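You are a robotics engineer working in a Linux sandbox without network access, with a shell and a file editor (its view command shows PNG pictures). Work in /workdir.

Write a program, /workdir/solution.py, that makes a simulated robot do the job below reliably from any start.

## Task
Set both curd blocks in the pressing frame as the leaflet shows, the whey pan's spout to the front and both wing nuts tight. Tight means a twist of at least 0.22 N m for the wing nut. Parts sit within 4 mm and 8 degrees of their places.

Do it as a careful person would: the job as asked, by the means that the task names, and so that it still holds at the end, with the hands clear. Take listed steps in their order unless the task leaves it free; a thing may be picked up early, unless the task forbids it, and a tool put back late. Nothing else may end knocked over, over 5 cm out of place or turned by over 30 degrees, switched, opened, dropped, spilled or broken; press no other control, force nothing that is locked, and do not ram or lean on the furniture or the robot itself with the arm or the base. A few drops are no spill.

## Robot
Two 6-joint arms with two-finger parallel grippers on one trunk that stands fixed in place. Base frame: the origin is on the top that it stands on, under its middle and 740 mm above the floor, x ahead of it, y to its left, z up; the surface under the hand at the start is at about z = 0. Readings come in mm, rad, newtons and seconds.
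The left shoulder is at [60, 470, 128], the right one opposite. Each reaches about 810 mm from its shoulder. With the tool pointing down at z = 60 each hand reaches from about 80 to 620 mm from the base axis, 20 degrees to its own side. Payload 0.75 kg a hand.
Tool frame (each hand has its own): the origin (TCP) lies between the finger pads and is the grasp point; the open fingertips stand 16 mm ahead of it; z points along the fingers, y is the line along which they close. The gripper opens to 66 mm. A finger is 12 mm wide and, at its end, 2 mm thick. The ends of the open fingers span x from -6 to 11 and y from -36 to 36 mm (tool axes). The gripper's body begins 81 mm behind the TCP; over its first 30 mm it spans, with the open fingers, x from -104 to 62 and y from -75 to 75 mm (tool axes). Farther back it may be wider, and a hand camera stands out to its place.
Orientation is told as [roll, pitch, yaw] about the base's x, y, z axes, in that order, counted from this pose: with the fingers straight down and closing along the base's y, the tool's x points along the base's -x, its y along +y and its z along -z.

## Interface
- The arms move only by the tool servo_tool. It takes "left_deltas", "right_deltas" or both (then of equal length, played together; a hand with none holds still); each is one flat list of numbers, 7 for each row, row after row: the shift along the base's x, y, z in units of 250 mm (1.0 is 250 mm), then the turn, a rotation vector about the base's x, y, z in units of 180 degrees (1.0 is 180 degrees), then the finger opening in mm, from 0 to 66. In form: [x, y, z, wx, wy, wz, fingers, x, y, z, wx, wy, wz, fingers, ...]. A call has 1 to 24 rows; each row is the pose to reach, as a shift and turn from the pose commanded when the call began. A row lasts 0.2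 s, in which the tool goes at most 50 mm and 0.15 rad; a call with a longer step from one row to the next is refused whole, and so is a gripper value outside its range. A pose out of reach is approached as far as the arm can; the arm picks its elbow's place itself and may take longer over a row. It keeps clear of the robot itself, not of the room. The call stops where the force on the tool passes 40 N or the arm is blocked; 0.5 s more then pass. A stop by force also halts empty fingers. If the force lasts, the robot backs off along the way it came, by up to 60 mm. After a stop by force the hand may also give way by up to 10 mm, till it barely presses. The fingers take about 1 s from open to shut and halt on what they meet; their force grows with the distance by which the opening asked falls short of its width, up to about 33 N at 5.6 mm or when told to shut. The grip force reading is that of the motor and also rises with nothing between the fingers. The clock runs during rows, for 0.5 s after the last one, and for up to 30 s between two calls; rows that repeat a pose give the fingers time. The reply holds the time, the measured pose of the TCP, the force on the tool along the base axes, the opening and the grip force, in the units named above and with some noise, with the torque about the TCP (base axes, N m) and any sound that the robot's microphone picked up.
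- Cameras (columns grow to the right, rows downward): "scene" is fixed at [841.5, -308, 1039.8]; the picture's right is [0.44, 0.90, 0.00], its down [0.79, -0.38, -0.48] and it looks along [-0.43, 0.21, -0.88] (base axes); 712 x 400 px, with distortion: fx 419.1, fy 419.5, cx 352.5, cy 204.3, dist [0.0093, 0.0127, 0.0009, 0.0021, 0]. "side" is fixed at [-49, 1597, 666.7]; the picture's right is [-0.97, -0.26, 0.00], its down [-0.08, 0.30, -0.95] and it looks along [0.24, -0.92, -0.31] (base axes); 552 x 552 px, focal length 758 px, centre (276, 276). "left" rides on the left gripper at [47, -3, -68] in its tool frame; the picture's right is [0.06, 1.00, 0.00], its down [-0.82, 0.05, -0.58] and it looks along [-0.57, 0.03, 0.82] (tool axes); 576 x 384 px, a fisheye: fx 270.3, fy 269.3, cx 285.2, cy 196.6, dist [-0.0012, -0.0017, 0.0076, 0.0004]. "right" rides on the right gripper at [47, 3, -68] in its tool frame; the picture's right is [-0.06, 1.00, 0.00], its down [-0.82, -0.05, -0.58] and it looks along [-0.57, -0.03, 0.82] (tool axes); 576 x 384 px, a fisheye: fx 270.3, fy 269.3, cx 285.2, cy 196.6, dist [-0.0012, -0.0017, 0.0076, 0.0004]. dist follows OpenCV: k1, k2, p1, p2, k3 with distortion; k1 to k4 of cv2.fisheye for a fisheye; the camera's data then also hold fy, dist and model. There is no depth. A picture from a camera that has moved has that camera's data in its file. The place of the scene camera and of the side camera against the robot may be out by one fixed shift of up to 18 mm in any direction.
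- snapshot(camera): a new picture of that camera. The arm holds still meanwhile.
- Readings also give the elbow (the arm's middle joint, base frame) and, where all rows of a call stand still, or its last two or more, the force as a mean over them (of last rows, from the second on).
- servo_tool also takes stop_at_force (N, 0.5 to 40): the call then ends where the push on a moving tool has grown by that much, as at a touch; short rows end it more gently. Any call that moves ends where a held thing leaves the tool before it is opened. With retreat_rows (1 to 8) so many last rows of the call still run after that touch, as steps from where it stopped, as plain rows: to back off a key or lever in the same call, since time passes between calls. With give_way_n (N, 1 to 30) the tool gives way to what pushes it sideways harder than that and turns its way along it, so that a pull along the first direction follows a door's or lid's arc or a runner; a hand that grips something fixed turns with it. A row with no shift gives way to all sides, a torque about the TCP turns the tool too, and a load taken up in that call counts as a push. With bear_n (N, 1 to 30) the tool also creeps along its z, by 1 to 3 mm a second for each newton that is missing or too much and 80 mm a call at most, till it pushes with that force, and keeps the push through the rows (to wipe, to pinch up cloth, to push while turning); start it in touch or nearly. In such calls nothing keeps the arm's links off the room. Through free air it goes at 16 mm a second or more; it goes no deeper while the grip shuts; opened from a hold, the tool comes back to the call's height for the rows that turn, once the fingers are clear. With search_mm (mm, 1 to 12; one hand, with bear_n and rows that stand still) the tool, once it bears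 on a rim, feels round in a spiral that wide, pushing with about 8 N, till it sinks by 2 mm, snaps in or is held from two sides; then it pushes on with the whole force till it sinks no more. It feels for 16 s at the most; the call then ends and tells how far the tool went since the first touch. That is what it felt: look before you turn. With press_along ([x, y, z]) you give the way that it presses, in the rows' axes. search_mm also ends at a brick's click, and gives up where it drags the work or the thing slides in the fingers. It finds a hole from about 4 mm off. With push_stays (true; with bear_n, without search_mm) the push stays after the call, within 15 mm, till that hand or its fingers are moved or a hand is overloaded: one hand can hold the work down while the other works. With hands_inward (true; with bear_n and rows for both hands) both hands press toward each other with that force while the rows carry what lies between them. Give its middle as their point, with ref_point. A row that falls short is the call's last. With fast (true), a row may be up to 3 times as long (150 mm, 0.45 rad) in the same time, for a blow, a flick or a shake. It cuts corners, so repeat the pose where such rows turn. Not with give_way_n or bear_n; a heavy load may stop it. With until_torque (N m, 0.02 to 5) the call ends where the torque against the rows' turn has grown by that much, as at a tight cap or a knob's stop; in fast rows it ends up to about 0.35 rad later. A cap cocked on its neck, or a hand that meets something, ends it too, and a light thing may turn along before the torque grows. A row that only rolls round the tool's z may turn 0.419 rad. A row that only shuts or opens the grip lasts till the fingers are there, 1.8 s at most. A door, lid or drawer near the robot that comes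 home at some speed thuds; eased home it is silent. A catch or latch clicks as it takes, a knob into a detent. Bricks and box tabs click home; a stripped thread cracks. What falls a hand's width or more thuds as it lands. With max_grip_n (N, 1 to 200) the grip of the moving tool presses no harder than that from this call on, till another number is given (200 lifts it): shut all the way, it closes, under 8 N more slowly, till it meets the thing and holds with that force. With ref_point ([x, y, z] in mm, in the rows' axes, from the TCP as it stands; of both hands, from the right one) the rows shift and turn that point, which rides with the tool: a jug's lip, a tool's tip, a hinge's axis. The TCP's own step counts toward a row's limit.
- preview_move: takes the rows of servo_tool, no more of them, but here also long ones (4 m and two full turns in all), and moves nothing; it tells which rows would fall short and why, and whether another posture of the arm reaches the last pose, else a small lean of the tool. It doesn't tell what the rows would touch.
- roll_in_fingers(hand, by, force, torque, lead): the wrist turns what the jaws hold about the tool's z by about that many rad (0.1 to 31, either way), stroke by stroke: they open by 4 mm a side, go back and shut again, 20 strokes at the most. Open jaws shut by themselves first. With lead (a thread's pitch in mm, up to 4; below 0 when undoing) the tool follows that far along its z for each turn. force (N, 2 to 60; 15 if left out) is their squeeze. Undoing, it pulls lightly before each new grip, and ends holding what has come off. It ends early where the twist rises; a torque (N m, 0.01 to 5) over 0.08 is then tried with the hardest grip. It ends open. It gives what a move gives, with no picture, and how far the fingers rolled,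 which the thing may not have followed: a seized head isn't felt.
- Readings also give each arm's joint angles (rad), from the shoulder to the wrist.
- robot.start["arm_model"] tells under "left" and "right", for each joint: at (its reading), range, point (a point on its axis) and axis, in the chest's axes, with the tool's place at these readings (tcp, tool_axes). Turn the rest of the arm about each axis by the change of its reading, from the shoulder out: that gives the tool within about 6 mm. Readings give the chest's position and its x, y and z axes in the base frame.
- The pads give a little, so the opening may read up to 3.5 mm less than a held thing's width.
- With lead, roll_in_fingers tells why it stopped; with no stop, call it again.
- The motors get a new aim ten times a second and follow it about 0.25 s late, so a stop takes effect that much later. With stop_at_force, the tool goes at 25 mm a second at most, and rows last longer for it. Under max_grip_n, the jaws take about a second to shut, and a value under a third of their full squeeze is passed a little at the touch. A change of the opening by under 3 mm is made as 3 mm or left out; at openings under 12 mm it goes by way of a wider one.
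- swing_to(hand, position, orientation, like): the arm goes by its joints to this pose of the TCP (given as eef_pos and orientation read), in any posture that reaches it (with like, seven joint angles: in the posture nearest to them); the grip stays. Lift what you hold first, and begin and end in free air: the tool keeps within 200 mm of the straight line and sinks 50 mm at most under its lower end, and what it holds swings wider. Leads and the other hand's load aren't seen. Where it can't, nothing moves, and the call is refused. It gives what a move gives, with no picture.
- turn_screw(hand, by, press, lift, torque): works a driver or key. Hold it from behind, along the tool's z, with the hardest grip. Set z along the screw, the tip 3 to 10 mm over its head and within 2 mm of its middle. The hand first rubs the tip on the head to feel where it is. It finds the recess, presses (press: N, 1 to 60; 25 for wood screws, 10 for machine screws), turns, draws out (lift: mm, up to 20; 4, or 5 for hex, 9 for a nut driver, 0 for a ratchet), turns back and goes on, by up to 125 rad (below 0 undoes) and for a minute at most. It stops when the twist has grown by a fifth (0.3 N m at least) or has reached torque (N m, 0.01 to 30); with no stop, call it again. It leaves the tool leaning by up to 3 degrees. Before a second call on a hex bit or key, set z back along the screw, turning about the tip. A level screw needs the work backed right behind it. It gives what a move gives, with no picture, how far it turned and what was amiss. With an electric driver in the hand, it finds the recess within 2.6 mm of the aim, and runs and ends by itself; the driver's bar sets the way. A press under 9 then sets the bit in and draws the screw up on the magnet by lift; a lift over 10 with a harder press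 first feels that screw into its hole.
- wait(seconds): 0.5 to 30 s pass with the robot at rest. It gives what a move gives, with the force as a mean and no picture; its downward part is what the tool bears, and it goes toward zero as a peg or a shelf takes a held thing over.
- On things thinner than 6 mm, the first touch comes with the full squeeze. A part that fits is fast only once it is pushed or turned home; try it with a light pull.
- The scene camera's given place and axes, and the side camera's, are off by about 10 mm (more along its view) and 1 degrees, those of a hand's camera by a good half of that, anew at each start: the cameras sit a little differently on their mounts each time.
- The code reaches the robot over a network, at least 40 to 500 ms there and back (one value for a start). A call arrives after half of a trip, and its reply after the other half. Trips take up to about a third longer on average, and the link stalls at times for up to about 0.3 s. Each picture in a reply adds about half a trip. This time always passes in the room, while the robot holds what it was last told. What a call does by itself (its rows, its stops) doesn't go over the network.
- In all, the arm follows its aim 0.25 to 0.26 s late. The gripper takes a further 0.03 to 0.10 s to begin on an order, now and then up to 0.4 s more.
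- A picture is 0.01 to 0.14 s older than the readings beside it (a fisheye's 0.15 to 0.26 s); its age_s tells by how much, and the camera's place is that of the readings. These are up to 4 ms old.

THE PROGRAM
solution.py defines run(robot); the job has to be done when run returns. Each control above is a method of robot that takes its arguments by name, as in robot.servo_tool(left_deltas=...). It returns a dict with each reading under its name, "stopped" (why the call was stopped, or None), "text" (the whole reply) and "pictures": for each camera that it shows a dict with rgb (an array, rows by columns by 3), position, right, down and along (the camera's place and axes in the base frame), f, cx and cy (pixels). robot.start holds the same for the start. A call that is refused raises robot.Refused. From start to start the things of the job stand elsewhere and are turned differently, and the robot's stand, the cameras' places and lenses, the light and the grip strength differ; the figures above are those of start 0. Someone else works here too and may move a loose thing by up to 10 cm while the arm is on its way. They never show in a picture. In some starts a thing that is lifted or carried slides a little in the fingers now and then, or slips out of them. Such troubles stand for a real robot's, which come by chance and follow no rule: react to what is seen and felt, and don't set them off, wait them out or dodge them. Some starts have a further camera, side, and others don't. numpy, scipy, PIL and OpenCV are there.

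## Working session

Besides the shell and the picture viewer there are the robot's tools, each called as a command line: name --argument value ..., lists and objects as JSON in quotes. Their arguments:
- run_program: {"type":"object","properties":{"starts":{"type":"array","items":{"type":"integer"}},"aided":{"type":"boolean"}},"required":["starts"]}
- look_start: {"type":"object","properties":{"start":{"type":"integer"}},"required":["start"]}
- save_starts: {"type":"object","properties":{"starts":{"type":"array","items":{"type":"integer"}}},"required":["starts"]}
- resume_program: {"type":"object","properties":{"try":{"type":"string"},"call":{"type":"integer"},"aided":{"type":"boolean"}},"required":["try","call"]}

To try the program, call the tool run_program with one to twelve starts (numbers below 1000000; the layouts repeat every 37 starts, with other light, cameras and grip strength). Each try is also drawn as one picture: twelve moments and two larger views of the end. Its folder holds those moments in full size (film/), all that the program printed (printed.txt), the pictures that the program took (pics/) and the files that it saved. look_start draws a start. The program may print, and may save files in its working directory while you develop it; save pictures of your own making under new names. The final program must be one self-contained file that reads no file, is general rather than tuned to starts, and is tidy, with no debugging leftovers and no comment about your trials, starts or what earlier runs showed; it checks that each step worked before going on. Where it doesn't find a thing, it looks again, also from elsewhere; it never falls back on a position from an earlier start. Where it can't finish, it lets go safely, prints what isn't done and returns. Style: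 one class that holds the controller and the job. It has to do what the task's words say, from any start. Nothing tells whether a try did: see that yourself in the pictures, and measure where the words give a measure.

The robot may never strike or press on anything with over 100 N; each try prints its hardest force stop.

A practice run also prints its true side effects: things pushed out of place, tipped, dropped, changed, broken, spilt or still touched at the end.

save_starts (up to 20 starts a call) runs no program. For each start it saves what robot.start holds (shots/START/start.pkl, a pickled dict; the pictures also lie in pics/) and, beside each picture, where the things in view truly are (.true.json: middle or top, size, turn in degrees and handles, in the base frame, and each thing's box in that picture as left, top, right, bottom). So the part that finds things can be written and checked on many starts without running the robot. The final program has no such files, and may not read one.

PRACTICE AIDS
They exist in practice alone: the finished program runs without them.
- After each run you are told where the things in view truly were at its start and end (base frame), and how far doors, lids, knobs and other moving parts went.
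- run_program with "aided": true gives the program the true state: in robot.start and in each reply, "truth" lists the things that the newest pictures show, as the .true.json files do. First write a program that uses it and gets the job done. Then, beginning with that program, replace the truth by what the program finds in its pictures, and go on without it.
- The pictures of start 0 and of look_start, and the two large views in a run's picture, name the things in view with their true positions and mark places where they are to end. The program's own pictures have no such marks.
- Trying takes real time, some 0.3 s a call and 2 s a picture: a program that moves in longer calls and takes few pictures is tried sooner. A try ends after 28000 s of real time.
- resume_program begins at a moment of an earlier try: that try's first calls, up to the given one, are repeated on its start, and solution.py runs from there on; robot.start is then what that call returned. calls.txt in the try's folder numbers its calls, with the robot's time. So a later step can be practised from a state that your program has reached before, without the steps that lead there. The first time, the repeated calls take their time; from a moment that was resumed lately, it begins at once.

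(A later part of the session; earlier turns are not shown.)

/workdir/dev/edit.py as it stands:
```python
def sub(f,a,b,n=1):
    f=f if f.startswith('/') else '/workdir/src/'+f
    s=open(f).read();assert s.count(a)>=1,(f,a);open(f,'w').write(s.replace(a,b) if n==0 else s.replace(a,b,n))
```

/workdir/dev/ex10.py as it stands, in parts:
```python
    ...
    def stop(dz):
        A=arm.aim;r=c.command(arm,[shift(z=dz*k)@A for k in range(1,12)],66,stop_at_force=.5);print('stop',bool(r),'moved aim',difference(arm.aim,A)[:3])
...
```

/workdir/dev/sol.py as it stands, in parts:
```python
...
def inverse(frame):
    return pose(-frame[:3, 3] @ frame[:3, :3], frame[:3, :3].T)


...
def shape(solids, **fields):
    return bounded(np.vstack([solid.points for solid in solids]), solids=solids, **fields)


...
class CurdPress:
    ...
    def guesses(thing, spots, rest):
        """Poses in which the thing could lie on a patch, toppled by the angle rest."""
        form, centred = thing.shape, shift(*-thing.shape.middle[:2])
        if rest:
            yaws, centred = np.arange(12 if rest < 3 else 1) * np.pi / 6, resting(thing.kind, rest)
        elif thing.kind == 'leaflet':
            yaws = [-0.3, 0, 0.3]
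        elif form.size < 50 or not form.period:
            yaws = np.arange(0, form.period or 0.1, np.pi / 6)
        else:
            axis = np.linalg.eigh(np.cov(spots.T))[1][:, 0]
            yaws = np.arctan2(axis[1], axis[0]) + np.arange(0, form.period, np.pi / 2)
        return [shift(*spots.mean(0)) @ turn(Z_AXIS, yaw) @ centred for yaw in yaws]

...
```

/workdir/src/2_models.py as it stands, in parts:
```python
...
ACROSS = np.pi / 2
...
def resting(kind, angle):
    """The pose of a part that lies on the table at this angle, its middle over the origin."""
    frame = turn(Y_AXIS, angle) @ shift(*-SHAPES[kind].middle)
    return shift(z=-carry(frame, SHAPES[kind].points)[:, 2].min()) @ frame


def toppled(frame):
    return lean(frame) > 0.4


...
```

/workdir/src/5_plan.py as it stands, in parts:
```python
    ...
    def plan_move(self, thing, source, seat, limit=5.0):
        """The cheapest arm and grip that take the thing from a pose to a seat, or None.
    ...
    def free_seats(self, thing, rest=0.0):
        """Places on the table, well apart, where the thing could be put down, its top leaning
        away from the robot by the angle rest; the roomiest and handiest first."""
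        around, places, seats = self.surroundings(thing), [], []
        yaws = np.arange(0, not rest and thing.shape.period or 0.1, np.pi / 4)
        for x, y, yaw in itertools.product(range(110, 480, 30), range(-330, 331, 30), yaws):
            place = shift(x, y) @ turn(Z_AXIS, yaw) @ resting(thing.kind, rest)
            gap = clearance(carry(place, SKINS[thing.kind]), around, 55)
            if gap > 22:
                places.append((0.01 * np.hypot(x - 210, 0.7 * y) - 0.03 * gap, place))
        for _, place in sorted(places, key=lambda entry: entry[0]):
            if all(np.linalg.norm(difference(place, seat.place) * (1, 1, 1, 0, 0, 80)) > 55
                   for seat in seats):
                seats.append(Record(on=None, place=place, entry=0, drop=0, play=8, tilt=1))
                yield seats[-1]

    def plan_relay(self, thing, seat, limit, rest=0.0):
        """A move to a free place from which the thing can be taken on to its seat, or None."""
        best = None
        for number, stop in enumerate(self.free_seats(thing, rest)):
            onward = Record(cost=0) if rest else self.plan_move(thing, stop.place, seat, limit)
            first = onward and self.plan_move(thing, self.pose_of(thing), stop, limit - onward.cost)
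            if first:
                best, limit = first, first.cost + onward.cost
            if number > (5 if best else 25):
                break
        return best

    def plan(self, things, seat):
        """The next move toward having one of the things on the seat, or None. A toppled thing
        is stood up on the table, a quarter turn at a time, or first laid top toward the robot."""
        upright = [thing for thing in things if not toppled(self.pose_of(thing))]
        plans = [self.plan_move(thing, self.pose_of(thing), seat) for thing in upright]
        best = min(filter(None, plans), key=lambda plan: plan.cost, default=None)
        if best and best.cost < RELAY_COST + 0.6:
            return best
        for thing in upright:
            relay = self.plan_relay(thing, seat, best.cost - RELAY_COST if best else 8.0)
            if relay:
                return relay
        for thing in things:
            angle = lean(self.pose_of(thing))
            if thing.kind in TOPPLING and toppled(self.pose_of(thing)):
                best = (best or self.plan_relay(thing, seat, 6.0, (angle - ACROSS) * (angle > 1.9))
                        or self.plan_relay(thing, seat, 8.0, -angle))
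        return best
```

```bash
cd /workdir; cat src/6_skills.py src/7_nuts.py src/8_job.py src/9_run.py
```

```text
    # ------------------------------------------------------------ taking and putting

    def go(self, arm, tool, **options):
        """Moves to a pose by a free way; False if there is none."""
        legs = self.route(arm, nearest_posture(arm.side, tool))
        return bool(legs) and not self.travel(arm, *zip(legs, PACES), **options)

    def park(self, arm):
        rest = self.outlook(arm, 0, 200, 0, tilt=0)
        if np.linalg.norm(difference(rest, self.pose_of(arm))[:3]) > 40:
            self.go(arm, rest)

    def approach(self, arm, goal, check):
        """Moves to the pose that goal() gives, with a halt for check() before the way down."""
        planned = nearest_posture(arm.side, goal())
        legs = self.route(arm, planned)
        if not legs or self.travel(arm, *zip(legs[:2], PACES), hold=2) or not check():
            return False
        down = np.reshape(legs[2], (-1, 6)) + nearest_posture(arm.side, goal()) - planned
        return not self.travel(arm, (down, PACES[2]), hold=2)

    def lift(self, arm, height):
        posture = nearest_posture(arm.side, shift(z=height) @ self.pose_of(arm))
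        self.glide(arm, chain(arm.side, posture)[6], 8, hold=2)

    def settle(self, arm, goal, sideways, upright, tries, eye=None, **options):
        """Brings the tool to the pose that goal() gives, with a look from eye's camera before
        each correction. Tells whether it has come within these bounds."""
        for attempt in range(tries + 1):
            if eye:
                self.look(eye, arm.load)
            error = difference(goal(), self.pose_of(arm))
            spin, reach = error[3:], np.zeros((1, 3))
            if arm.load:
                base = SKINS[arm.load.kind] * (1, 1, 0)
                reach = carry(self.pose_of(arm.load), base) - self.pose_of(arm)[:3, 3]
            miss = error[:3] + np.cross(spin, reach)
            if (np.hypot(miss[:, 0], miss[:, 1]).max() < sideways
                    and np.abs(miss[:, 2]).max() < upright and np.linalg.norm(spin) < 0.03):
                return True
            if attempt == tries or self.glide(arm, goal(), 6, hold=2, **options):
                return False

    def take(self, plan):
        """Picks the thing up; False if it is not as planned or the grip misses it."""
        arm, thing, grip = plan.arm, plan.thing, plan.grip
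        self.park(self.other(arm))
        thing.base = thing.base @ turn(Z_AXIS, plan.start)
        expected = self.pose_of(thing)

        def goal(height=APPROACH):
            return shift(z=height) @ self.pose_of(thing) @ grip.tool

        def as_planned(near=False):
            self.drift(thing, 2, 0.04)
            shot = self.look(arm)
            outline = shot.seen.get(id(thing))
            if self.support(shot, thing) < 0.55 and (near or outline and outline.share > 0.5):
                thing.trust = 0
            self.discover(shot)
            moved = difference(self.pose_of(thing), expected)
            room = self.room(arm.side, solve_joints(arm.side, goal(0)), grip.opening,
                             self.surroundings(thing), 1)
            arm.fingers = grip.opening
            return (thing.trust > 0 and room > -1 and np.linalg.norm(moved[:3]) < 14
                    and np.linalg.norm(moved[3:]) < 0.25)

        if not (self.approach(arm, goal, as_planned) and as_planned(near=True)):
            return False
        self.settle(arm, goal, 2, 6, 2)
        if not self.glide(arm, goal(1), 8, hold=2):
            self.settle(arm, lambda: goal(0), 1.2, 1.5, 3)
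            self.set_fingers(arm, 0, max_grip_n=HANDLING[thing.kind].force)
        if not max(grip.width - 5 - grip.give, 0.5 * grip.width) < arm.opening < grip.width + 3:
            self.set_fingers(arm, grip.opening)
            self.lift(arm, APPROACH)
            return False
        self.hand_over(thing, arm)
        arm.load, arm.grip, arm.least_width, thing.fallen = thing, grip, 0.5 * arm.opening, False
        self.burden(arm, HANDLING[thing.kind].sag)
        self.loosen(thing, self.sway(thing))
        self.lift(arm, APPROACH)
        self.look(arm, thing)
        return True

    @staticmethod
    def burden(arm, sag):
        """Allows for a load that makes the shoulder sag by so much more, or less."""
        arm.leads[1:3] += sag * np.array([(-1, 0.4), (-0.4, 0.1)])
        arm.lead_doubt[1:3] += np.eye(2) * (0.25 * sag) ** 2

    def unload(self, arm, opening):
        thing, arm.load = arm.load, None
        self.burden(arm, -HANDLING[thing.kind].sag)
        self.set_fingers(arm, opening)

    def off_seat(self, thing, seat):
        """How far the thing is from its seat: sideways, and upward at its highest end."""
        frame = inverse(self.seat_pose(seat)) @ self.pose_of(thing)
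        base = carry(frame, SKINS[thing.kind] * (1, 1, 0))
        return np.hypot(frame[0, 3], frame[1, 3]), base[:, 2].max()

    def target(self, seat, share):
        """The seat, shifted by up to a share of its play toward its true place in the frame."""
        frame, target = self.pose_of(self.frame), self.seat_pose(seat)
        if seat.on is None or seat.on is self.frame:
            return target
        x, y, _ = carry(inverse(frame), target[:3, 3])
        way = frame[:3, :2] @ (-x, -wrapped(y, RING_Y))
        return shift(*unit(way) * min(np.linalg.norm(way), share * seat.play)) @ target

    def post_witness(self, holder):
        """Sets the other hand where its camera sees both ends of the load, which hides its seat
        from the camera of the hand that holds it. Gives the arm that is to look."""
        arm, load = self.other(holder), self.pose_of(holder.load)
        bodies, number = self.bodies(arm), [id(t) for t in self.known()].index(id(holder.load))
        marks = carry(load, np.array([(0, y, 18) for y in (-124, -100, -70, 70, 100, 124)]))
        views, around = [], obstacles(bodies)
        for angle, distance, tilt in itertools.product(
                np.radians(np.arange(0, 360, 12)), (170, 200, 240), (0, 0.2, 0.4)):
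            tool = (shift(*load[:3, 3]) @ turn(Z_AXIS, angle) @ shift(-distance, 0, 40)
                    @ turn(Y_AXIS, -tilt) @ DOWNWARD)
            cost = self.strain(arm, tool) + 0.8 * abs(np.sin(angle)) + distance / 100
            camera = tool @ arm.mount
            rays = unit(marks - camera[:3, 3])
            if (cost < np.inf and np.all(np.abs(rays @ camera[:3, :2]) < (0.72, 0.55))
                    and np.all(carry(inverse(tool), marks) @ (1, 0, 0.6) < 0)):
                hidden = np.sum(cast(camera[:3, 3], rays, bodies)[1] != number)
                views.append((cost + 0.5 * hidden, tool))
        arm.fingers = FULL_OPENING
        for _, tool in sorted(views, key=lambda view: view[0]):
            room = self.room(arm.side, solve_joints(arm.side, tool), FULL_OPENING, around, 30)
            if room >= 30 and self.go(arm, tool, hold=2):
                return arm
        return holder

    def put(self, plan):
        """Carries the held thing to its seat and lowers it into it; False if it does not go in."""
        arm, thing, seat = plan.arm, plan.thing, plan.seat

        def goal(height=seat.entry + 15, share=0.25):
            return (shift(z=height) @ self.target(seat, share) @ turn(Z_AXIS, plan.end)
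                    @ inverse(self.local_pose(thing)))

        def still_fits():
            self.loosen(thing, 0.5 * self.sway(thing))
            self.look(arm, thing)
            return within_range(solve_joints(arm.side, goal(seat.entry)) - self.joint_errors(arm))

        if not self.approach(arm, goal, still_fits):
            return False
        eye = self.post_witness(arm) if thing.kind == 'bar' and seat.on else arm
        self.look(eye, thing)
        inside = max(seat.entry - 6, seat.drop)
        for _ in range(5):
            self.glide(arm, goal(seat.entry + 4.5), 6, hold=2)
            self.settle(arm, lambda: goal(seat.entry + 4), 0.45 * seat.play + 0.1, 2.5, 6, eye)
            for _ in range(2):
                self.glide(arm, goal(inside), 4, hold=2, touching=True)
                self.look(eye, thing)
                if self.off_seat(thing, seat)[1] < max(seat.entry - 2.5, seat.drop + 2.8):
                    if seat.drop < inside:
                        self.settle(arm, lambda: goal(seat.drop, 0.6), 1.2, 1.5, 3, touching=True)
                    return True
        return False

    def lose(self, thing):
        """Notes that the thing is no longer where it was believed to be, and may have toppled."""
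        x, y, _ = carry(self.pose_of(thing), thing.shape.middle)
        self.admit(thing, shift(x, y), None, (1, 1, 0.1, 0, 0, 0))
        thing.trust, thing.fallen = 0, thing.kind in TOPPLING

    def release(self, arm, seat):
        """Lets go over the seat, draws back and looks; True if the thing rests in the seat."""
        thing, parent = arm.load, seat.on and self.frame
        self.unload(arm, arm.grip.opening)
        view = inverse(self.pose_of(parent))
        left, level = view @ self.pose_of(thing), (view @ self.seat_pose(seat))[2, 3]
        yaw = wrapped(heading(left), thing.shape.period) if thing.shape.period else 0
        for height in (APPROACH + 10, 35):
            self.admit(thing, shift(*left[:2, 3], level) @ turn(Z_AXIS, yaw), parent,
                       (0, 0, 0.4, 0.003, 0.003, 0))
            self.drift(thing, 1.5, 0.02)
            self.lift(arm, height)
            shot = self.look(arm, thing, left)
            sideways, upward = self.off_seat(thing, seat)
            if (self.support(shot, thing, 0.45) > (0.25 if seat.on else 0.7)
                    and sideways < seat.play + 2.5 and upward < 4):
                return True
        if not seat.on or self.support(shot, thing) < 0.6:
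            self.lose(thing)
            self.discover(self.look(arm))
        return False

    def put_aside(self, arm):
        """Puts the held thing down on a free place on the table."""
        thing = arm.load
        grip = Record(tool=inverse(self.local_pose(thing)), opening=arm.grip.opening)
        around = self.surroundings(thing)
        rest = -max(lean(grip.tool @ DOWNWARD) - 1, 0) * (thing.kind in TOPPLING)
        for seat in itertools.islice(self.free_seats(thing, rest), 20):
            end = self.stance(arm, thing, seat.place, grip, (0, 15), around, 5)[1]
            if end is not None and self.put(Record(thing=thing, arm=arm, seat=seat, end=end)):
                self.release(arm, seat)
                return
        raise Stuck(f'there is no place to put the {thing.kind} down')

    # ------------------------------------------------------------ the wing nuts

    def catch_thread(self, plan):
        """Turns the held nut onto its stud; True if it then withstands a light pull."""
        arm, nut, seat = plan.arm, plan.thing, plan.seat

        def screw(angle, drop, **options):
            stud, grip = self.seat_pose(seat), inverse(self.local_pose(nut))
            top = stud @ shift(z=drop) @ turn(Z_AXIS, heading(inverse(stud) @ self.pose_of(nut)))
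            path = [nearest_posture(arm.side, top @ turn(Z_AXIS, -part * angle) @ grip)
                    for part in np.linspace(0, 1, 25)]
            return self.travel(arm, (path, 8), hold=2, touching=True, **options)

        start = arm.joints[5]
        if screw(STROKE_END - start, seat.drop - 0.5, until_torque=0.15):
            screw(start - arm.joints[5] - 0.3, 0)
            return False
        self.glide(arm, shift(z=4.5) @ self.pose_of(arm), 3, hold=2, touching=True)
        self.loosen(nut, np.c_[self.sway(nut), (0, 0, 0, 0, 0, 0.15)])
        self.look(arm, nut)
        caught = self.off_seat(nut, seat)[1] < 1.5
        if caught:
            self.relax(arm)
        return caught

    def stroke(self, arm, step):
        """Turns the fork on by step a row; True if the nut is tight before the stroke's end."""
        tight = False
        if self.roll(arm, STROKE_END, FORK_OPENING, step, until_torque=0.12):
            for _ in range(14):
                self.roll(arm, solve_joints(arm.side, arm.aim)[5] + 0.03, FORK_OPENING)
                tight = -arm.torque @ arm.reading[:3, 2] > TIGHT_TWIST
                if tight:
                    break
            self.roll(arm, arm.joints[5] - 0.15, FORK_OPENING)
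        self.set_fingers(arm, FULL_OPENING)
        return tight

    def tighten(self, arm, nut):
        """Runs the nut down its stud, half a turn a stroke, until it is tight on the bar."""
        stud = shift(0, np.sign(nut.base[1, 3]) * STUD_Y)

        def follow_nut(turned):
            rest = self.local_pose(nut)
            place = stud @ shift(z=rest[2, 3] - PITCH * turned / (2 * np.pi))
            for doubt in (0.15, 0.6):
                self.admit(nut, place @ turn(Z_AXIS, heading(rest) - turned), self.frame,
                           (0.3, 0.3, 0.4, 0.003, 0.003, doubt))
                if self.support(self.look(arm), nut) > 0.65:
                    break
            return self.local_pose(nut)[2, 3] - BAR_TOP

        def goal(height=APPROACH):
            joints = nearest_posture(arm.side, shift(z=height) @ self.pose_of(nut) @ FORK)
            joints[5] = wrapped(joints[5] + STROKE_END - ACROSS, np.pi) - STROKE_END + ACROSS
            return chain(arm.side, joints)[6]

        arm.fingers = FULL_OPENING
        gap = follow_nut(0)
        if not self.go(arm, goal()):
            raise Stuck('the nut cannot be reached')
        for _ in range(24):
            start = solve_joints(arm.side, goal(0))[5] - self.joint_errors(arm)[5]
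            self.roll(arm, start, FULL_OPENING)
            self.settle(arm, lambda: goal(0), 1.5, 1.5, 3)
            self.relax(arm)
            tight = self.stroke(arm, 0.39 if gap > 2.5 else 0.08)
            gap = follow_nut(max(arm.joints[5] - start - FORK_PLAY, 0))
            if tight and gap < 2:
                self.lift(arm, APPROACH)
                self.tightened.append(nut)
                return
        raise Stuck('a wing nut does not get tight')

    # ------------------------------------------------------------ the job

    def look_around(self, arm, outlook):
        self.park(self.other(arm))
        arm.fingers = FULL_OPENING
        if self.go(arm, self.outlook(arm, *outlook), hold=2):
            if not arm.calibrated:
                arm.calibrated = self.calibrate_fingers(self.take_picture(arm))
            self.discover(self.look(arm))

    def search(self, things):
        """Looks for those of the things that are missing: near where they were, then all round."""
        views = [(arm, outlook) for outlooks in (MORE_OUTLOOKS, OUTLOOKS) for arm in self.arms
                 for outlook in outlooks]
        for thing in things:
            if thing.trust == 0:
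                views.sort(key=lambda view: np.linalg.norm(
                    carry(self.outlook(view[0], *view[1]), np.array([-90, 0, 270]))
                    - self.pose_of(thing)[:3, 3]))
        for arm, outlook in views:
            if any(thing.trust < 1 for thing in things):
                self.look_around(arm, outlook)
        missing = [thing.kind for thing in things if thing.trust < 1]
        if missing:
            raise Stuck('not found: ' + ', '.join(missing))

    def survey(self):
        """Calibrates the hands and finds all things, first with one hand, then with the other."""
        left, right = self.arms
        for arm in self.arms:
            posture = solve_joints(arm.side, self.outlook(arm, *OUTLOOKS[0]))
            self.travel(arm, ([posture], PACES[1]), hold=2)
            arm.calibrated = self.calibrate_fingers(self.take_picture(arm))
        self.doubt[right.offset.start, right.offset.start] = 0
        for outlook in OUTLOOKS:
            self.look_around(right, outlook)
        self.loosen_waist(right)
        for outlook in OUTLOOKS[::-1]:
            self.look_around(left, outlook)
        self.search(self.things)
        frame = self.frame
        frame.base = frame.base @ turn(Z_AXIS, np.pi * round(heading(frame.base) / np.pi))

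    def move(self, plan):
        """Takes the thing to the plan's seat; True if it rests there."""
        arm, thing, seat = plan.arm, plan.thing, plan.seat
        threaded = thing.kind == 'nut' and seat.on
        try:
            if not self.take(plan):
                return False
            for _ in range(3 if threaded else 1):
                if threaded:
                    tool = self.seat_pose(seat) @ inverse(self.local_pose(thing))
                    plan.end = solve_joints(arm.side, tool)[5] + STROKE_END
                if self.put(plan) and (not threaded or self.catch_thread(plan)):
                    return self.release(arm, seat)
            self.put_aside(arm)
        except Slipped:
            if self.off_seat(thing, seat)[0] < seat.play + 3:
                return self.release(arm, seat)
            self.lose(thing)
            self.unload(arm, FULL_OPENING)
            self.lift(arm, APPROACH)
            self.discover(self.look(arm))
        return False

    def install(self, kind, on, place):
        """Gets a part of this kind into its seat, a place in the axes of the thing it rests on."""
        handling = HANDLING[kind]
        seat = Record(on=on, place=place, entry=handling.entry, drop=handling.drop,
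                      play=handling.play, tilt=0 if kind == 'nut' else 1)
        loose = [thing for thing in self.things
                 if thing.kind == kind and not any(thing is done for done in self.installed)]
        for _ in range(14):
            self.search(loose)
            plan = self.plan([thing for thing in loose if thing.parent] or loose, seat)
            if plan is None:
                raise Stuck(f'the {kind} cannot be reached')
            thing = plan.thing
            thing.arm = plan.arm
            if not self.move(plan):
                thing.failures.append(plan)
                thing.fallen = thing.fallen or kind in TOPPLING and len(thing.failures) > 1
            elif plan.seat is seat:
                self.installed.append(thing)
                return thing
            else:
                thing.failures = []
        raise Stuck(f'the {kind} does not go into its seat')

    def assemble(self):
        """The leaflet's steps, in its order."""
        pan = self.install('pan', self.frame, shift(z=20))
        guide = self.install('guide', pan, shift(z=4))
        moulds = [self.install('mould', guide, shift(y=y)) for y in (RING_Y, -RING_Y)]
        for mould in moulds:
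            self.install('curd', mould, shift(z=4))
        followers = [self.install('follower', mould, shift(z=50)) for mould in moulds]
        springs = [self.install('spring', follower, shift(z=12)) for follower in followers]
        for spring in springs:
            self.install('pad', spring, shift(z=32))
        self.install('bar', self.frame, shift(z=SHOULDER_Z))
        for side in SIDES:
            nut = self.install('nut', self.frame, shift(0, side * STUD_Y, STUD_TOP - 3))
            self.tighten(nut.arm, nut)

    def stand_back(self, arm):
        """Puts down what the hand still holds, at worst on what is under it, and parks the arm."""
        if arm.load:
            with contextlib.suppress(Stuck, Slipped):
                self.put_aside(arm)
        if arm.load:
            with contextlib.suppress(Slipped):
                drop = shift(z=-self.pose_of(arm.load)[2, 3])
                self.glide(arm, drop @ self.pose_of(arm), 4, stop_at_force=15)
            self.unload(arm, FULL_OPENING)
        self.park(arm)

    def run(self):
        try:
            self.survey()
            self.assemble()
        except (Stuck, self.robot.Refused) as trouble:
            left = [thing.kind for thing in self.things[2:]
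                    if not any(thing is done for done in self.installed)]
            print(f'Not done, as {trouble}. Not in place: {", ".join(left) or "nothing"}. '
                  f'Wing nuts not tight: {2 - len(self.tightened)}.')
        for arm in self.arms:
            with contextlib.suppress(self.robot.Refused):
                self.stand_back(arm)


def run(robot):
    CurdPress(robot).run()
```

```bash
cd /workdir/dev; cat t37.py; cat build.py; cat ex5.py; cat rec.py; cat t31.py
```

```text
from viz import *
import glob,sys
def load(run,k=0):
    notes,pts=pickle.load(open('/workdir/runs/'+run.replace('_','_start')+'/notes.pkl','rb'))
    c=CurdPress.__new__(CurdPress);c.__dict__.update(pickle.loads(pts[sorted(pts)[k]]));c.robot=None
    for t in c.things: t.shape=SHAPES[t.kind];t.failures=[];t.fallen=False
    return c
if __name__=='__main__':
  rng=np.random.default_rng(0)
  for run in sys.argv[1:]:
    c=load(run);out=[]
    for t in c.things:
        if t.kind in TOPPLING:
            r=rng.choice(TOPPLING[t.kind].rests);old=t.base,c.state[t.block].copy();P=c.pose_of(t)
            c.state[t.block]=0;t.base=shift(*P[:2,3])@turn(Z_AXIS,rng.uniform(-3,3))@resting(t.kind,r)
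            seat=Record(on=c.frame,place=shift(0,48,80),entry=10,drop=0,play=2,tilt=1);t0=time.time();p=c.plan([t],seat)
            if p: src=c.pose_of(t)@turn(Z_AXIS,p.start)@p.grip.tool;dst=p.seat.place@turn(Z_AXIS,p.end)@p.grip.tool
            out.append('%s%.0f:'%(t.kind[:2],np.degrees(r))+('>%.0f c%.1f t%.0f/%.0f %.0fs'%(np.degrees(lean(p.seat.place)),p.cost,180-np.degrees(lean(src)),180-np.degrees(lean(dst)),time.time()-t0) if p else 'NONE %.0fs %s'%(time.time()-t0,P[:2,3].round())))
            if p and abs(lean(p.seat.place)-r)<.05:
                t.base=p.seat.place;p=c.plan([t],seat)
                if p: src=c.pose_of(t)@turn(Z_AXIS,p.start)@p.grip.tool;dst=p.seat.place@turn(Z_AXIS,p.end)@p.grip.tool
                out[-1]+=' THEN >%.0f c%.1f t%.0f/%.0f'%(np.degrees(lean(p.seat.place)),p.cost,180-np.degrees(lean(src)),180-np.degrees(lean(dst))) if p else ' THEN NONE'
            t.base,c.state[t.block]=old
    print(run,' | '.join(out),flush=True)
# python build.py            -> dev/sol.py
# python build.py final      -> solution.py (clean)
# python build.py rec ex5 [more] [@run:call]  -> solution.py with hooks (and a checkpoint to resume from)
import glob,sys,pickle,base64,zlib
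src=''.join(open(f).read() for f in sorted(glob.glob('/workdir/src/[0-9]_*.py')))
open('/workdir/dev/sol.py','w').write(src)
if len(sys.argv)>1:
    extra=''
    for a in sys.argv[1:]:
        if a[0]=='@':
            run,call=a[1:].split(':');pts=pickle.load(open(glob.glob(f'/workdir/runs/{run}*/notes.pkl')[0],'rb'))[1]
            extra+='\nRESUME=(%d,%r)\n'%(int(call),base64.b64encode(zlib.compress(pts[int(call)])))
        elif a!='final': extra+='\n\n'+open('/workdir/dev/'+a+'.py').read()
    open('/workdir/solution.py','w').write(src+extra)
import time as _time
np.set_printoptions(precision=1,suppress=True,linewidth=200)
LINES=[]
def say(*a): LINES.append(' '.join(str(x) for x in a))
NOTES=[]
def both(*a): say(*a)
def note(t): NOTES.append(t)
class Dev(CurdPress):
    k=0;first=0;cur=None
    def n(s): return s.first+len(s.robot.log)-1
    def survey(s):
        if not s.first: super().survey();both(s.n(),'frame',s.pose_of(s.frame)[:2,3],'%.0f'%np.degrees(heading(s.pose_of(s.frame))))
    def look(s,arm,watched=None,elsewhere=None):
        shot=super().look(arm,watched,elsewhere);s.mark(shot,watched);return shot
    def mark(s,shot,watched):
        s.robot.notes[s.n()]=dict(state=s.state.copy(),poses=[(t.kind,s.pose_of(t)) for t in s.known()],cam=s.pose_of(shot.arm.camera),tool=s.pose_of(shot.arm),
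            out=[(o.item.kind,o.support,s.linearise(shot,o)[0].astype(np.float32),o.found.astype(np.float32),o.normals.astype(np.float32),o.score.astype(np.float32)) for o in shot.seen.values()])
        txt='';w=watched or (s.cur and s.cur.thing)
        if w:
            txt='%s sup %.2f'%(w.kind,s.support(shot,w))
            if s.cur and s.cur.thing is w:
                T=inverse(s.seat_pose(s.cur.seat))@s.pose_of(w);txt+=' rel %s lean %.1f yaw %.1f'%(T[:3,3],np.degrees(lean(T)),np.degrees(wrapped(heading(T),np.pi)))
                if s.cur.arm.load: d=difference(s.local_pose(w),inverse(s.cur.grip.tool));txt+=' inhand %s %s'%(-d[:3],-np.degrees(d[3:]))
        say('  ',s.n(),'look',shot.arm.side[0],txt,'|',' '.join('%s%.0f'%(o.item.kind[:2],o.support*100) for o in shot.seen.values()))
    def try_patch(s,shot,thing,spots):
        old=None if thing.base is None else s.pose_of(thing)[:3,3];r=super().try_patch(shot,thing,spots)
        if r and old is not None: (both if s.cur else say)(s.n(),'refound',thing.kind,old,'->',s.pose_of(thing)[:3,3],'lean %.0f'%np.degrees(lean(s.pose_of(thing))))
        return r
    def glide(s,arm,goal,pace=12,**k):
        r=super().glide(arm,goal,pace,**k);d=difference(s.pose_of(arm),goal)
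        say('  ',s.n(),'glide err',d[:3],np.degrees(d[3:]),'F',arm.force,'w',arm.opening,r or '');return r
    def roll(s,arm,angle,opening,*a,**k):
        r=super().roll(arm,angle,opening,*a,**k)
        say('  ',s.n(),'roll q6 %.3f'%arm.joints[5],a,'tool',(inverse(s.pose_of(s.frame))@s.pose_of(arm))[:3,3],'F',arm.force,'T %.2f %.2f %.2f'%tuple(arm.torque),'w',arm.opening,r);return r
    def take_readings(s,rep):
        super().take_readings(rep)
        ex=[l for l in rep.get('text','').split('\n') if not l.startswith(('left_','right_','chest','clock','left joints allow','right joints allow','stops so far'))]
        if ex: (say if 'torque grew' in str(ex) else both)(s.n(),'TEXT',' / '.join(ex)[:330])
    def set_fingers(s,arm,opening,**k):
        r=super().set_fingers(arm,opening,**k);say('  ',s.n(),'fingers',opening,'->',arm.opening,'F',arm.force);return r
    def take(s,plan):
        s.cur=plan;say(s.n(),'TAKE',plan.thing.kind,plan.arm.side,'tilt %.0f cost %.1f'%(np.degrees(plan.grip.tilt),plan.cost),'relay' if plan.seat.on is None else '','lean %.0f to %.0f'%(np.degrees(lean(s.pose_of(plan.thing))),np.degrees(lean(plan.seat.place))),s.pose_of(plan.thing)[:3,3])
        r=super().take(plan)
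        if not r: both(s.n(),'take failed',plan.thing.kind)
        return r
    def put(s,plan):
        s.cur=plan;say(s.n(),'PUT',(plan.arm.leads[1:3]*1e3).ravel());r=super().put(plan)
        if not r: both(s.n(),'put failed',plan.thing.kind)
        return r
    def release(s,arm,seat):
        k=arm.load.kind;r=super().release(arm,seat)
        if not r: both(s.n(),'not seated',k)
        return r
    def catch_thread(s,plan):
        r=super().catch_thread(plan)
        if not r: both(s.n(),'not caught')
        return r
    def stroke(s,arm,step):
        r=super().stroke(arm,step)
        if r: both(s.n(),'tight',arm.side,'gap %.1f'%(s.local_pose(s.cur.thing)[2,3]-BAR_TOP) if s.cur else '')
        return r
    def lose(s,thing): both(s.n(),'LOST',thing.kind,s.pose_of(thing)[:3,3]);super().lose(thing)
    def install(s,kind,*a,**k):
        s.k+=1
        if s.k<=len(s.installed): return s.installed[s.k-1]
        s.checkpoint(kind);return super().install(kind,*a,**k)
    def tighten(s,arm,nut):
        if getattr(nut,'tight',0): return
        s.checkpoint('tighten');r=super().tighten(arm,nut);nut.tight=1;return r
    def checkpoint(s,tag):
        d={k:v for k,v in s.__dict__.items() if k not in('robot','cur','k','first')};s.robot.points[s.n()]=pickle.dumps(d);say(s.n(),'CHECKPOINT',tag)
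RESUME=None
def make(r):
    if RESUME is None: return Dev(r)
    import base64,zlib
    c=Dev.__new__(Dev);c.__dict__.update(pickle.loads(zlib.decompress(base64.b64decode(RESUME[1]))));c.robot=r;c.first=RESUME[0]
    for t in c.things: t.shape=SHAPES[t.kind]
    if 'upgrade' in globals(): upgrade(c)
    return c
def run(robot):
    r=Recorder(robot);r.notes={};r.points={};c=make(r);t0=_time.process_time()
    try: c.run()
    except Exception: print(traceback.format_exc()[-400:]);say(traceback.format_exc())
    c.checkpoint('end');print('calls',c.n(),'cpu %.0f'%(_time.process_time()-t0),len(c.installed),len(c.tightened))
    open('trace.txt','w').write('\n'.join(LINES));pickle.dump((r.notes,r.points),open('notes.pkl','wb'));r.save()
import pickle, traceback
class Recorder:
    def __init__(s,robot): s.r=robot;s.start=robot.start;s.Refused=robot.Refused;s.log=[('start',{},robot.start)]
    def __getattr__(s,name):
        def call(**kw):
            rep=getattr(s.r,name)(**kw);s.log.append((name,kw,rep));return rep
        return call
    def save(s):
        for n,kw,rep in s.log:
            for c,p in list(rep.get('pictures',{}).items()):
                if 'rgb' in p: rep['pictures'][c]={**p,'rgb':cv2.imencode('.png',p['rgb'])[1]}
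        pickle.dump(s.log,open('log.pkl','wb'))
# per move statistics
import sys,glob,re
for d in sorted(glob.glob('/workdir/runs/'+sys.argv[1]+'*'),key=lambda d:int(d.split('start')[1])):
    L=open(d+'/trace.txt').read().split('\n');out=[];cur=None
    def flush(n):
        if cur: out.append('%s%s%s%s(%s):%d%s'%('~'*cur['relay'],cur['k'][:2],cur['a'][0].upper(),cur['t'] if cur['t']!='0' else '',cur['c'],n-cur['n'],cur['f']))
    for l in L:
        m=re.match(r'(\d+) TAKE (\w+) (\w+) tilt (\d+) cost ([\d.]+)',l)
        if m: flush(int(m[1]));cur=dict(n=int(m[1]),k=m[2],a=m[3],t=m[4],c=m[5],relay='relay' in l,f='')
        m=re.match(r'(\d+) CHECKPOINT (tighten|end)',l)
        if m: flush(int(m[1]));cur=None
        if cur:
            for key,ch in(('take failed','T'),('put failed','P'),('not seated','S'),('LOST','L'),('not caught','C'),('passed its limit','F'),('out of reach','R')):
                if key in l and ch not in cur['f'][-1:]: cur['f']+=ch
        if re.match(r'\d+ tight',l): out.append('TIGHT')
    print(d.split('start')[1]+':',' '.join(out))
```

```bash
cd /workdir/dev; export OPENBLAS_NUM_THREADS=1; cat edit.py; python - <<'E'
from edit import sub
sub('5_plan.py','''        yaws = np.arange(0, not rest and thing.shape.period or 0.1, np.pi / 4)
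''','''        yaws = (-0.8, 0.8) if rest else np.arange(0, thing.shape.period or 0.1, np.pi / 4)
''')
sub('5_plan.py','''            onward = Record(cost=0) if rest else self.plan_move(thing, stop.place, seat, limit)
''','''            if rest:
                seat = Record(**vars(stop))
                seat.place = stop.place @ inverse(resting(kind, rest)) @ resting(kind, raised(rest))
            onward = Record(cost=0) if rest > 0 else self.plan_move(thing, stop.place, seat, limit)
''')
sub('5_plan.py','''        best = None
        for number, stop''','''        best, kind = None, thing.kind
        for number, stop''')
sub('5_plan.py','''self.plan_relay(thing, seat, 6.0, (angle - ACROSS) * (angle > 1.9))''','''self.plan_relay(thing, seat, 6.0, raised(angle))''')
sub('2_models.py','''def toppled(frame):''','''def raised(angle):
    """The angle at which a toppled part is put down next: upright, or a quarter turn nearer."""
    return angle - np.sign(angle) * ACROSS if abs(angle) > 1.9 else 0.0


def toppled(frame):''')
E
python build.py; timeout 500 python t37.py 019_1 019_9
```

```text
def sub(f,a,b,n=1):
    f=f if f.startswith('/') else '/workdir/src/'+f
    s=open(f).read();assert s.count(a)>=1,(f,a);open(f,'w').write(s.replace(a,b) if n==0 else s.replace(a,b,n))
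019_1 mo90:>0 c0.8 t27/63 2s | mo90:>0 c2.2 t27/63 2s | cu90:>90 c0.3 t9/9 6s THEN >0 c0.9 t45/45 | cu90:>90 c0.3 t27/27 6s THEN >0 c0.9 t45/45 | fo123:>33 c2.8 t51/39 1s | fo123:>123 c0.3 t3/3 4s THEN >33 c3.0 t42/48 | sp90:>90 c0.2 t9/9 9s THEN >0 c1.2 t36/54 | sp90:>0 c0.7 t36/54 2s | pa90:>90 c0.0 t0/0 9s THEN >0 c1.7 t45/45 | pa90:>90 c0.1 t9/9 8s THEN >0 c1.7 t45/45 | nu100:NONE 6s [ 168. -202.] | nu100:NONE 6s [ 140. -295.]
019_9 mo90:>0 c0.5 t45/45 1s | mo90:>0 c0.4 t45/45 1s | cu90:>0 c1.4 t36/54 2s | cu90:>90 c0.1 t0/0 6s THEN >0 c1.1 t36/54 | fo123:>33 c1.1 t51/39 1s | fo123:>123 c0.2 t3/3 3s THEN >33 c0.7 t42/48 | sp90:>90 c0.3 t0/0 7s THEN >0 c1.6 t36/54 | sp90:>90 c0.1 t0/0 5s THEN >0 c1.6 t36/54 | pa49:>0 c0.2 t31/18 1s | pa49:NONE 9s [146. 378.] | nu100:NONE 5s [ 271. -344.] | nu100:NONE 6s [ 170. -325.]
```

```bash
cd /workdir/dev; export OPENBLAS_NUM_THREADS=1; python - <<'E'
from edit import sub
sub('2_models.py','if abs(angle) > 1.9 else 0.0','if abs(angle) > 1.66 else 0.0')
E
python build.py rec ex5; timeout 500 python t37.py 019_1 019_6
```

```text
019_1 mo90:>0 c0.8 t27/63 2s | mo90:>0 c2.2 t27/63 2s | cu90:>90 c0.3 t9/9 6s THEN >0 c0.9 t45/45 | cu90:>90 c0.3 t27/27 6s THEN >0 c0.9 t45/45 | fo123:>33 c2.8 t51/39 1s | fo123:>123 c0.3 t3/3 4s THEN >33 c3.0 t42/48 | sp90:>90 c0.2 t9/9 8s THEN >0 c1.2 t36/54 | sp90:>0 c0.7 t36/54 2s | pa90:>90 c0.0 t0/0 9s THEN >0 c1.7 t45/45 | pa90:>90 c0.1 t9/9 8s THEN >0 c1.7 t45/45 | nu100:>10 c2.3 t46/44 1s | nu100:>10 c2.3 t46/44 1s
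019_6 mo90:>0 c1.2 t27/63 1s | mo90:>90 c0.3 t18/18 7s THEN >0 c0.9 t36/54 | cu90:>90 c0.3 t9/9 8s THEN >0 c0.9 t36/54 | cu90:>90 c0.2 t9/9 8s THEN >0 c0.9 t36/54 | fo123:>123 c0.0 t3/3 3s THEN >33 c1.5 t33/57 | fo123:>33 c1.3 t51/39 1s | sp90:NONE 9s [ 678. -325.] | sp90:>0 c1.3 t36/54 2s | pa49:>0 c0.5 t4/45 2s | pa49:>0 c0.2 t13/36 1s | nu100:>100 c0.9 t17/17 4s THEN >100 c0.2 t8/8 | nu100:>10 c1.2 t46/44 1s
```

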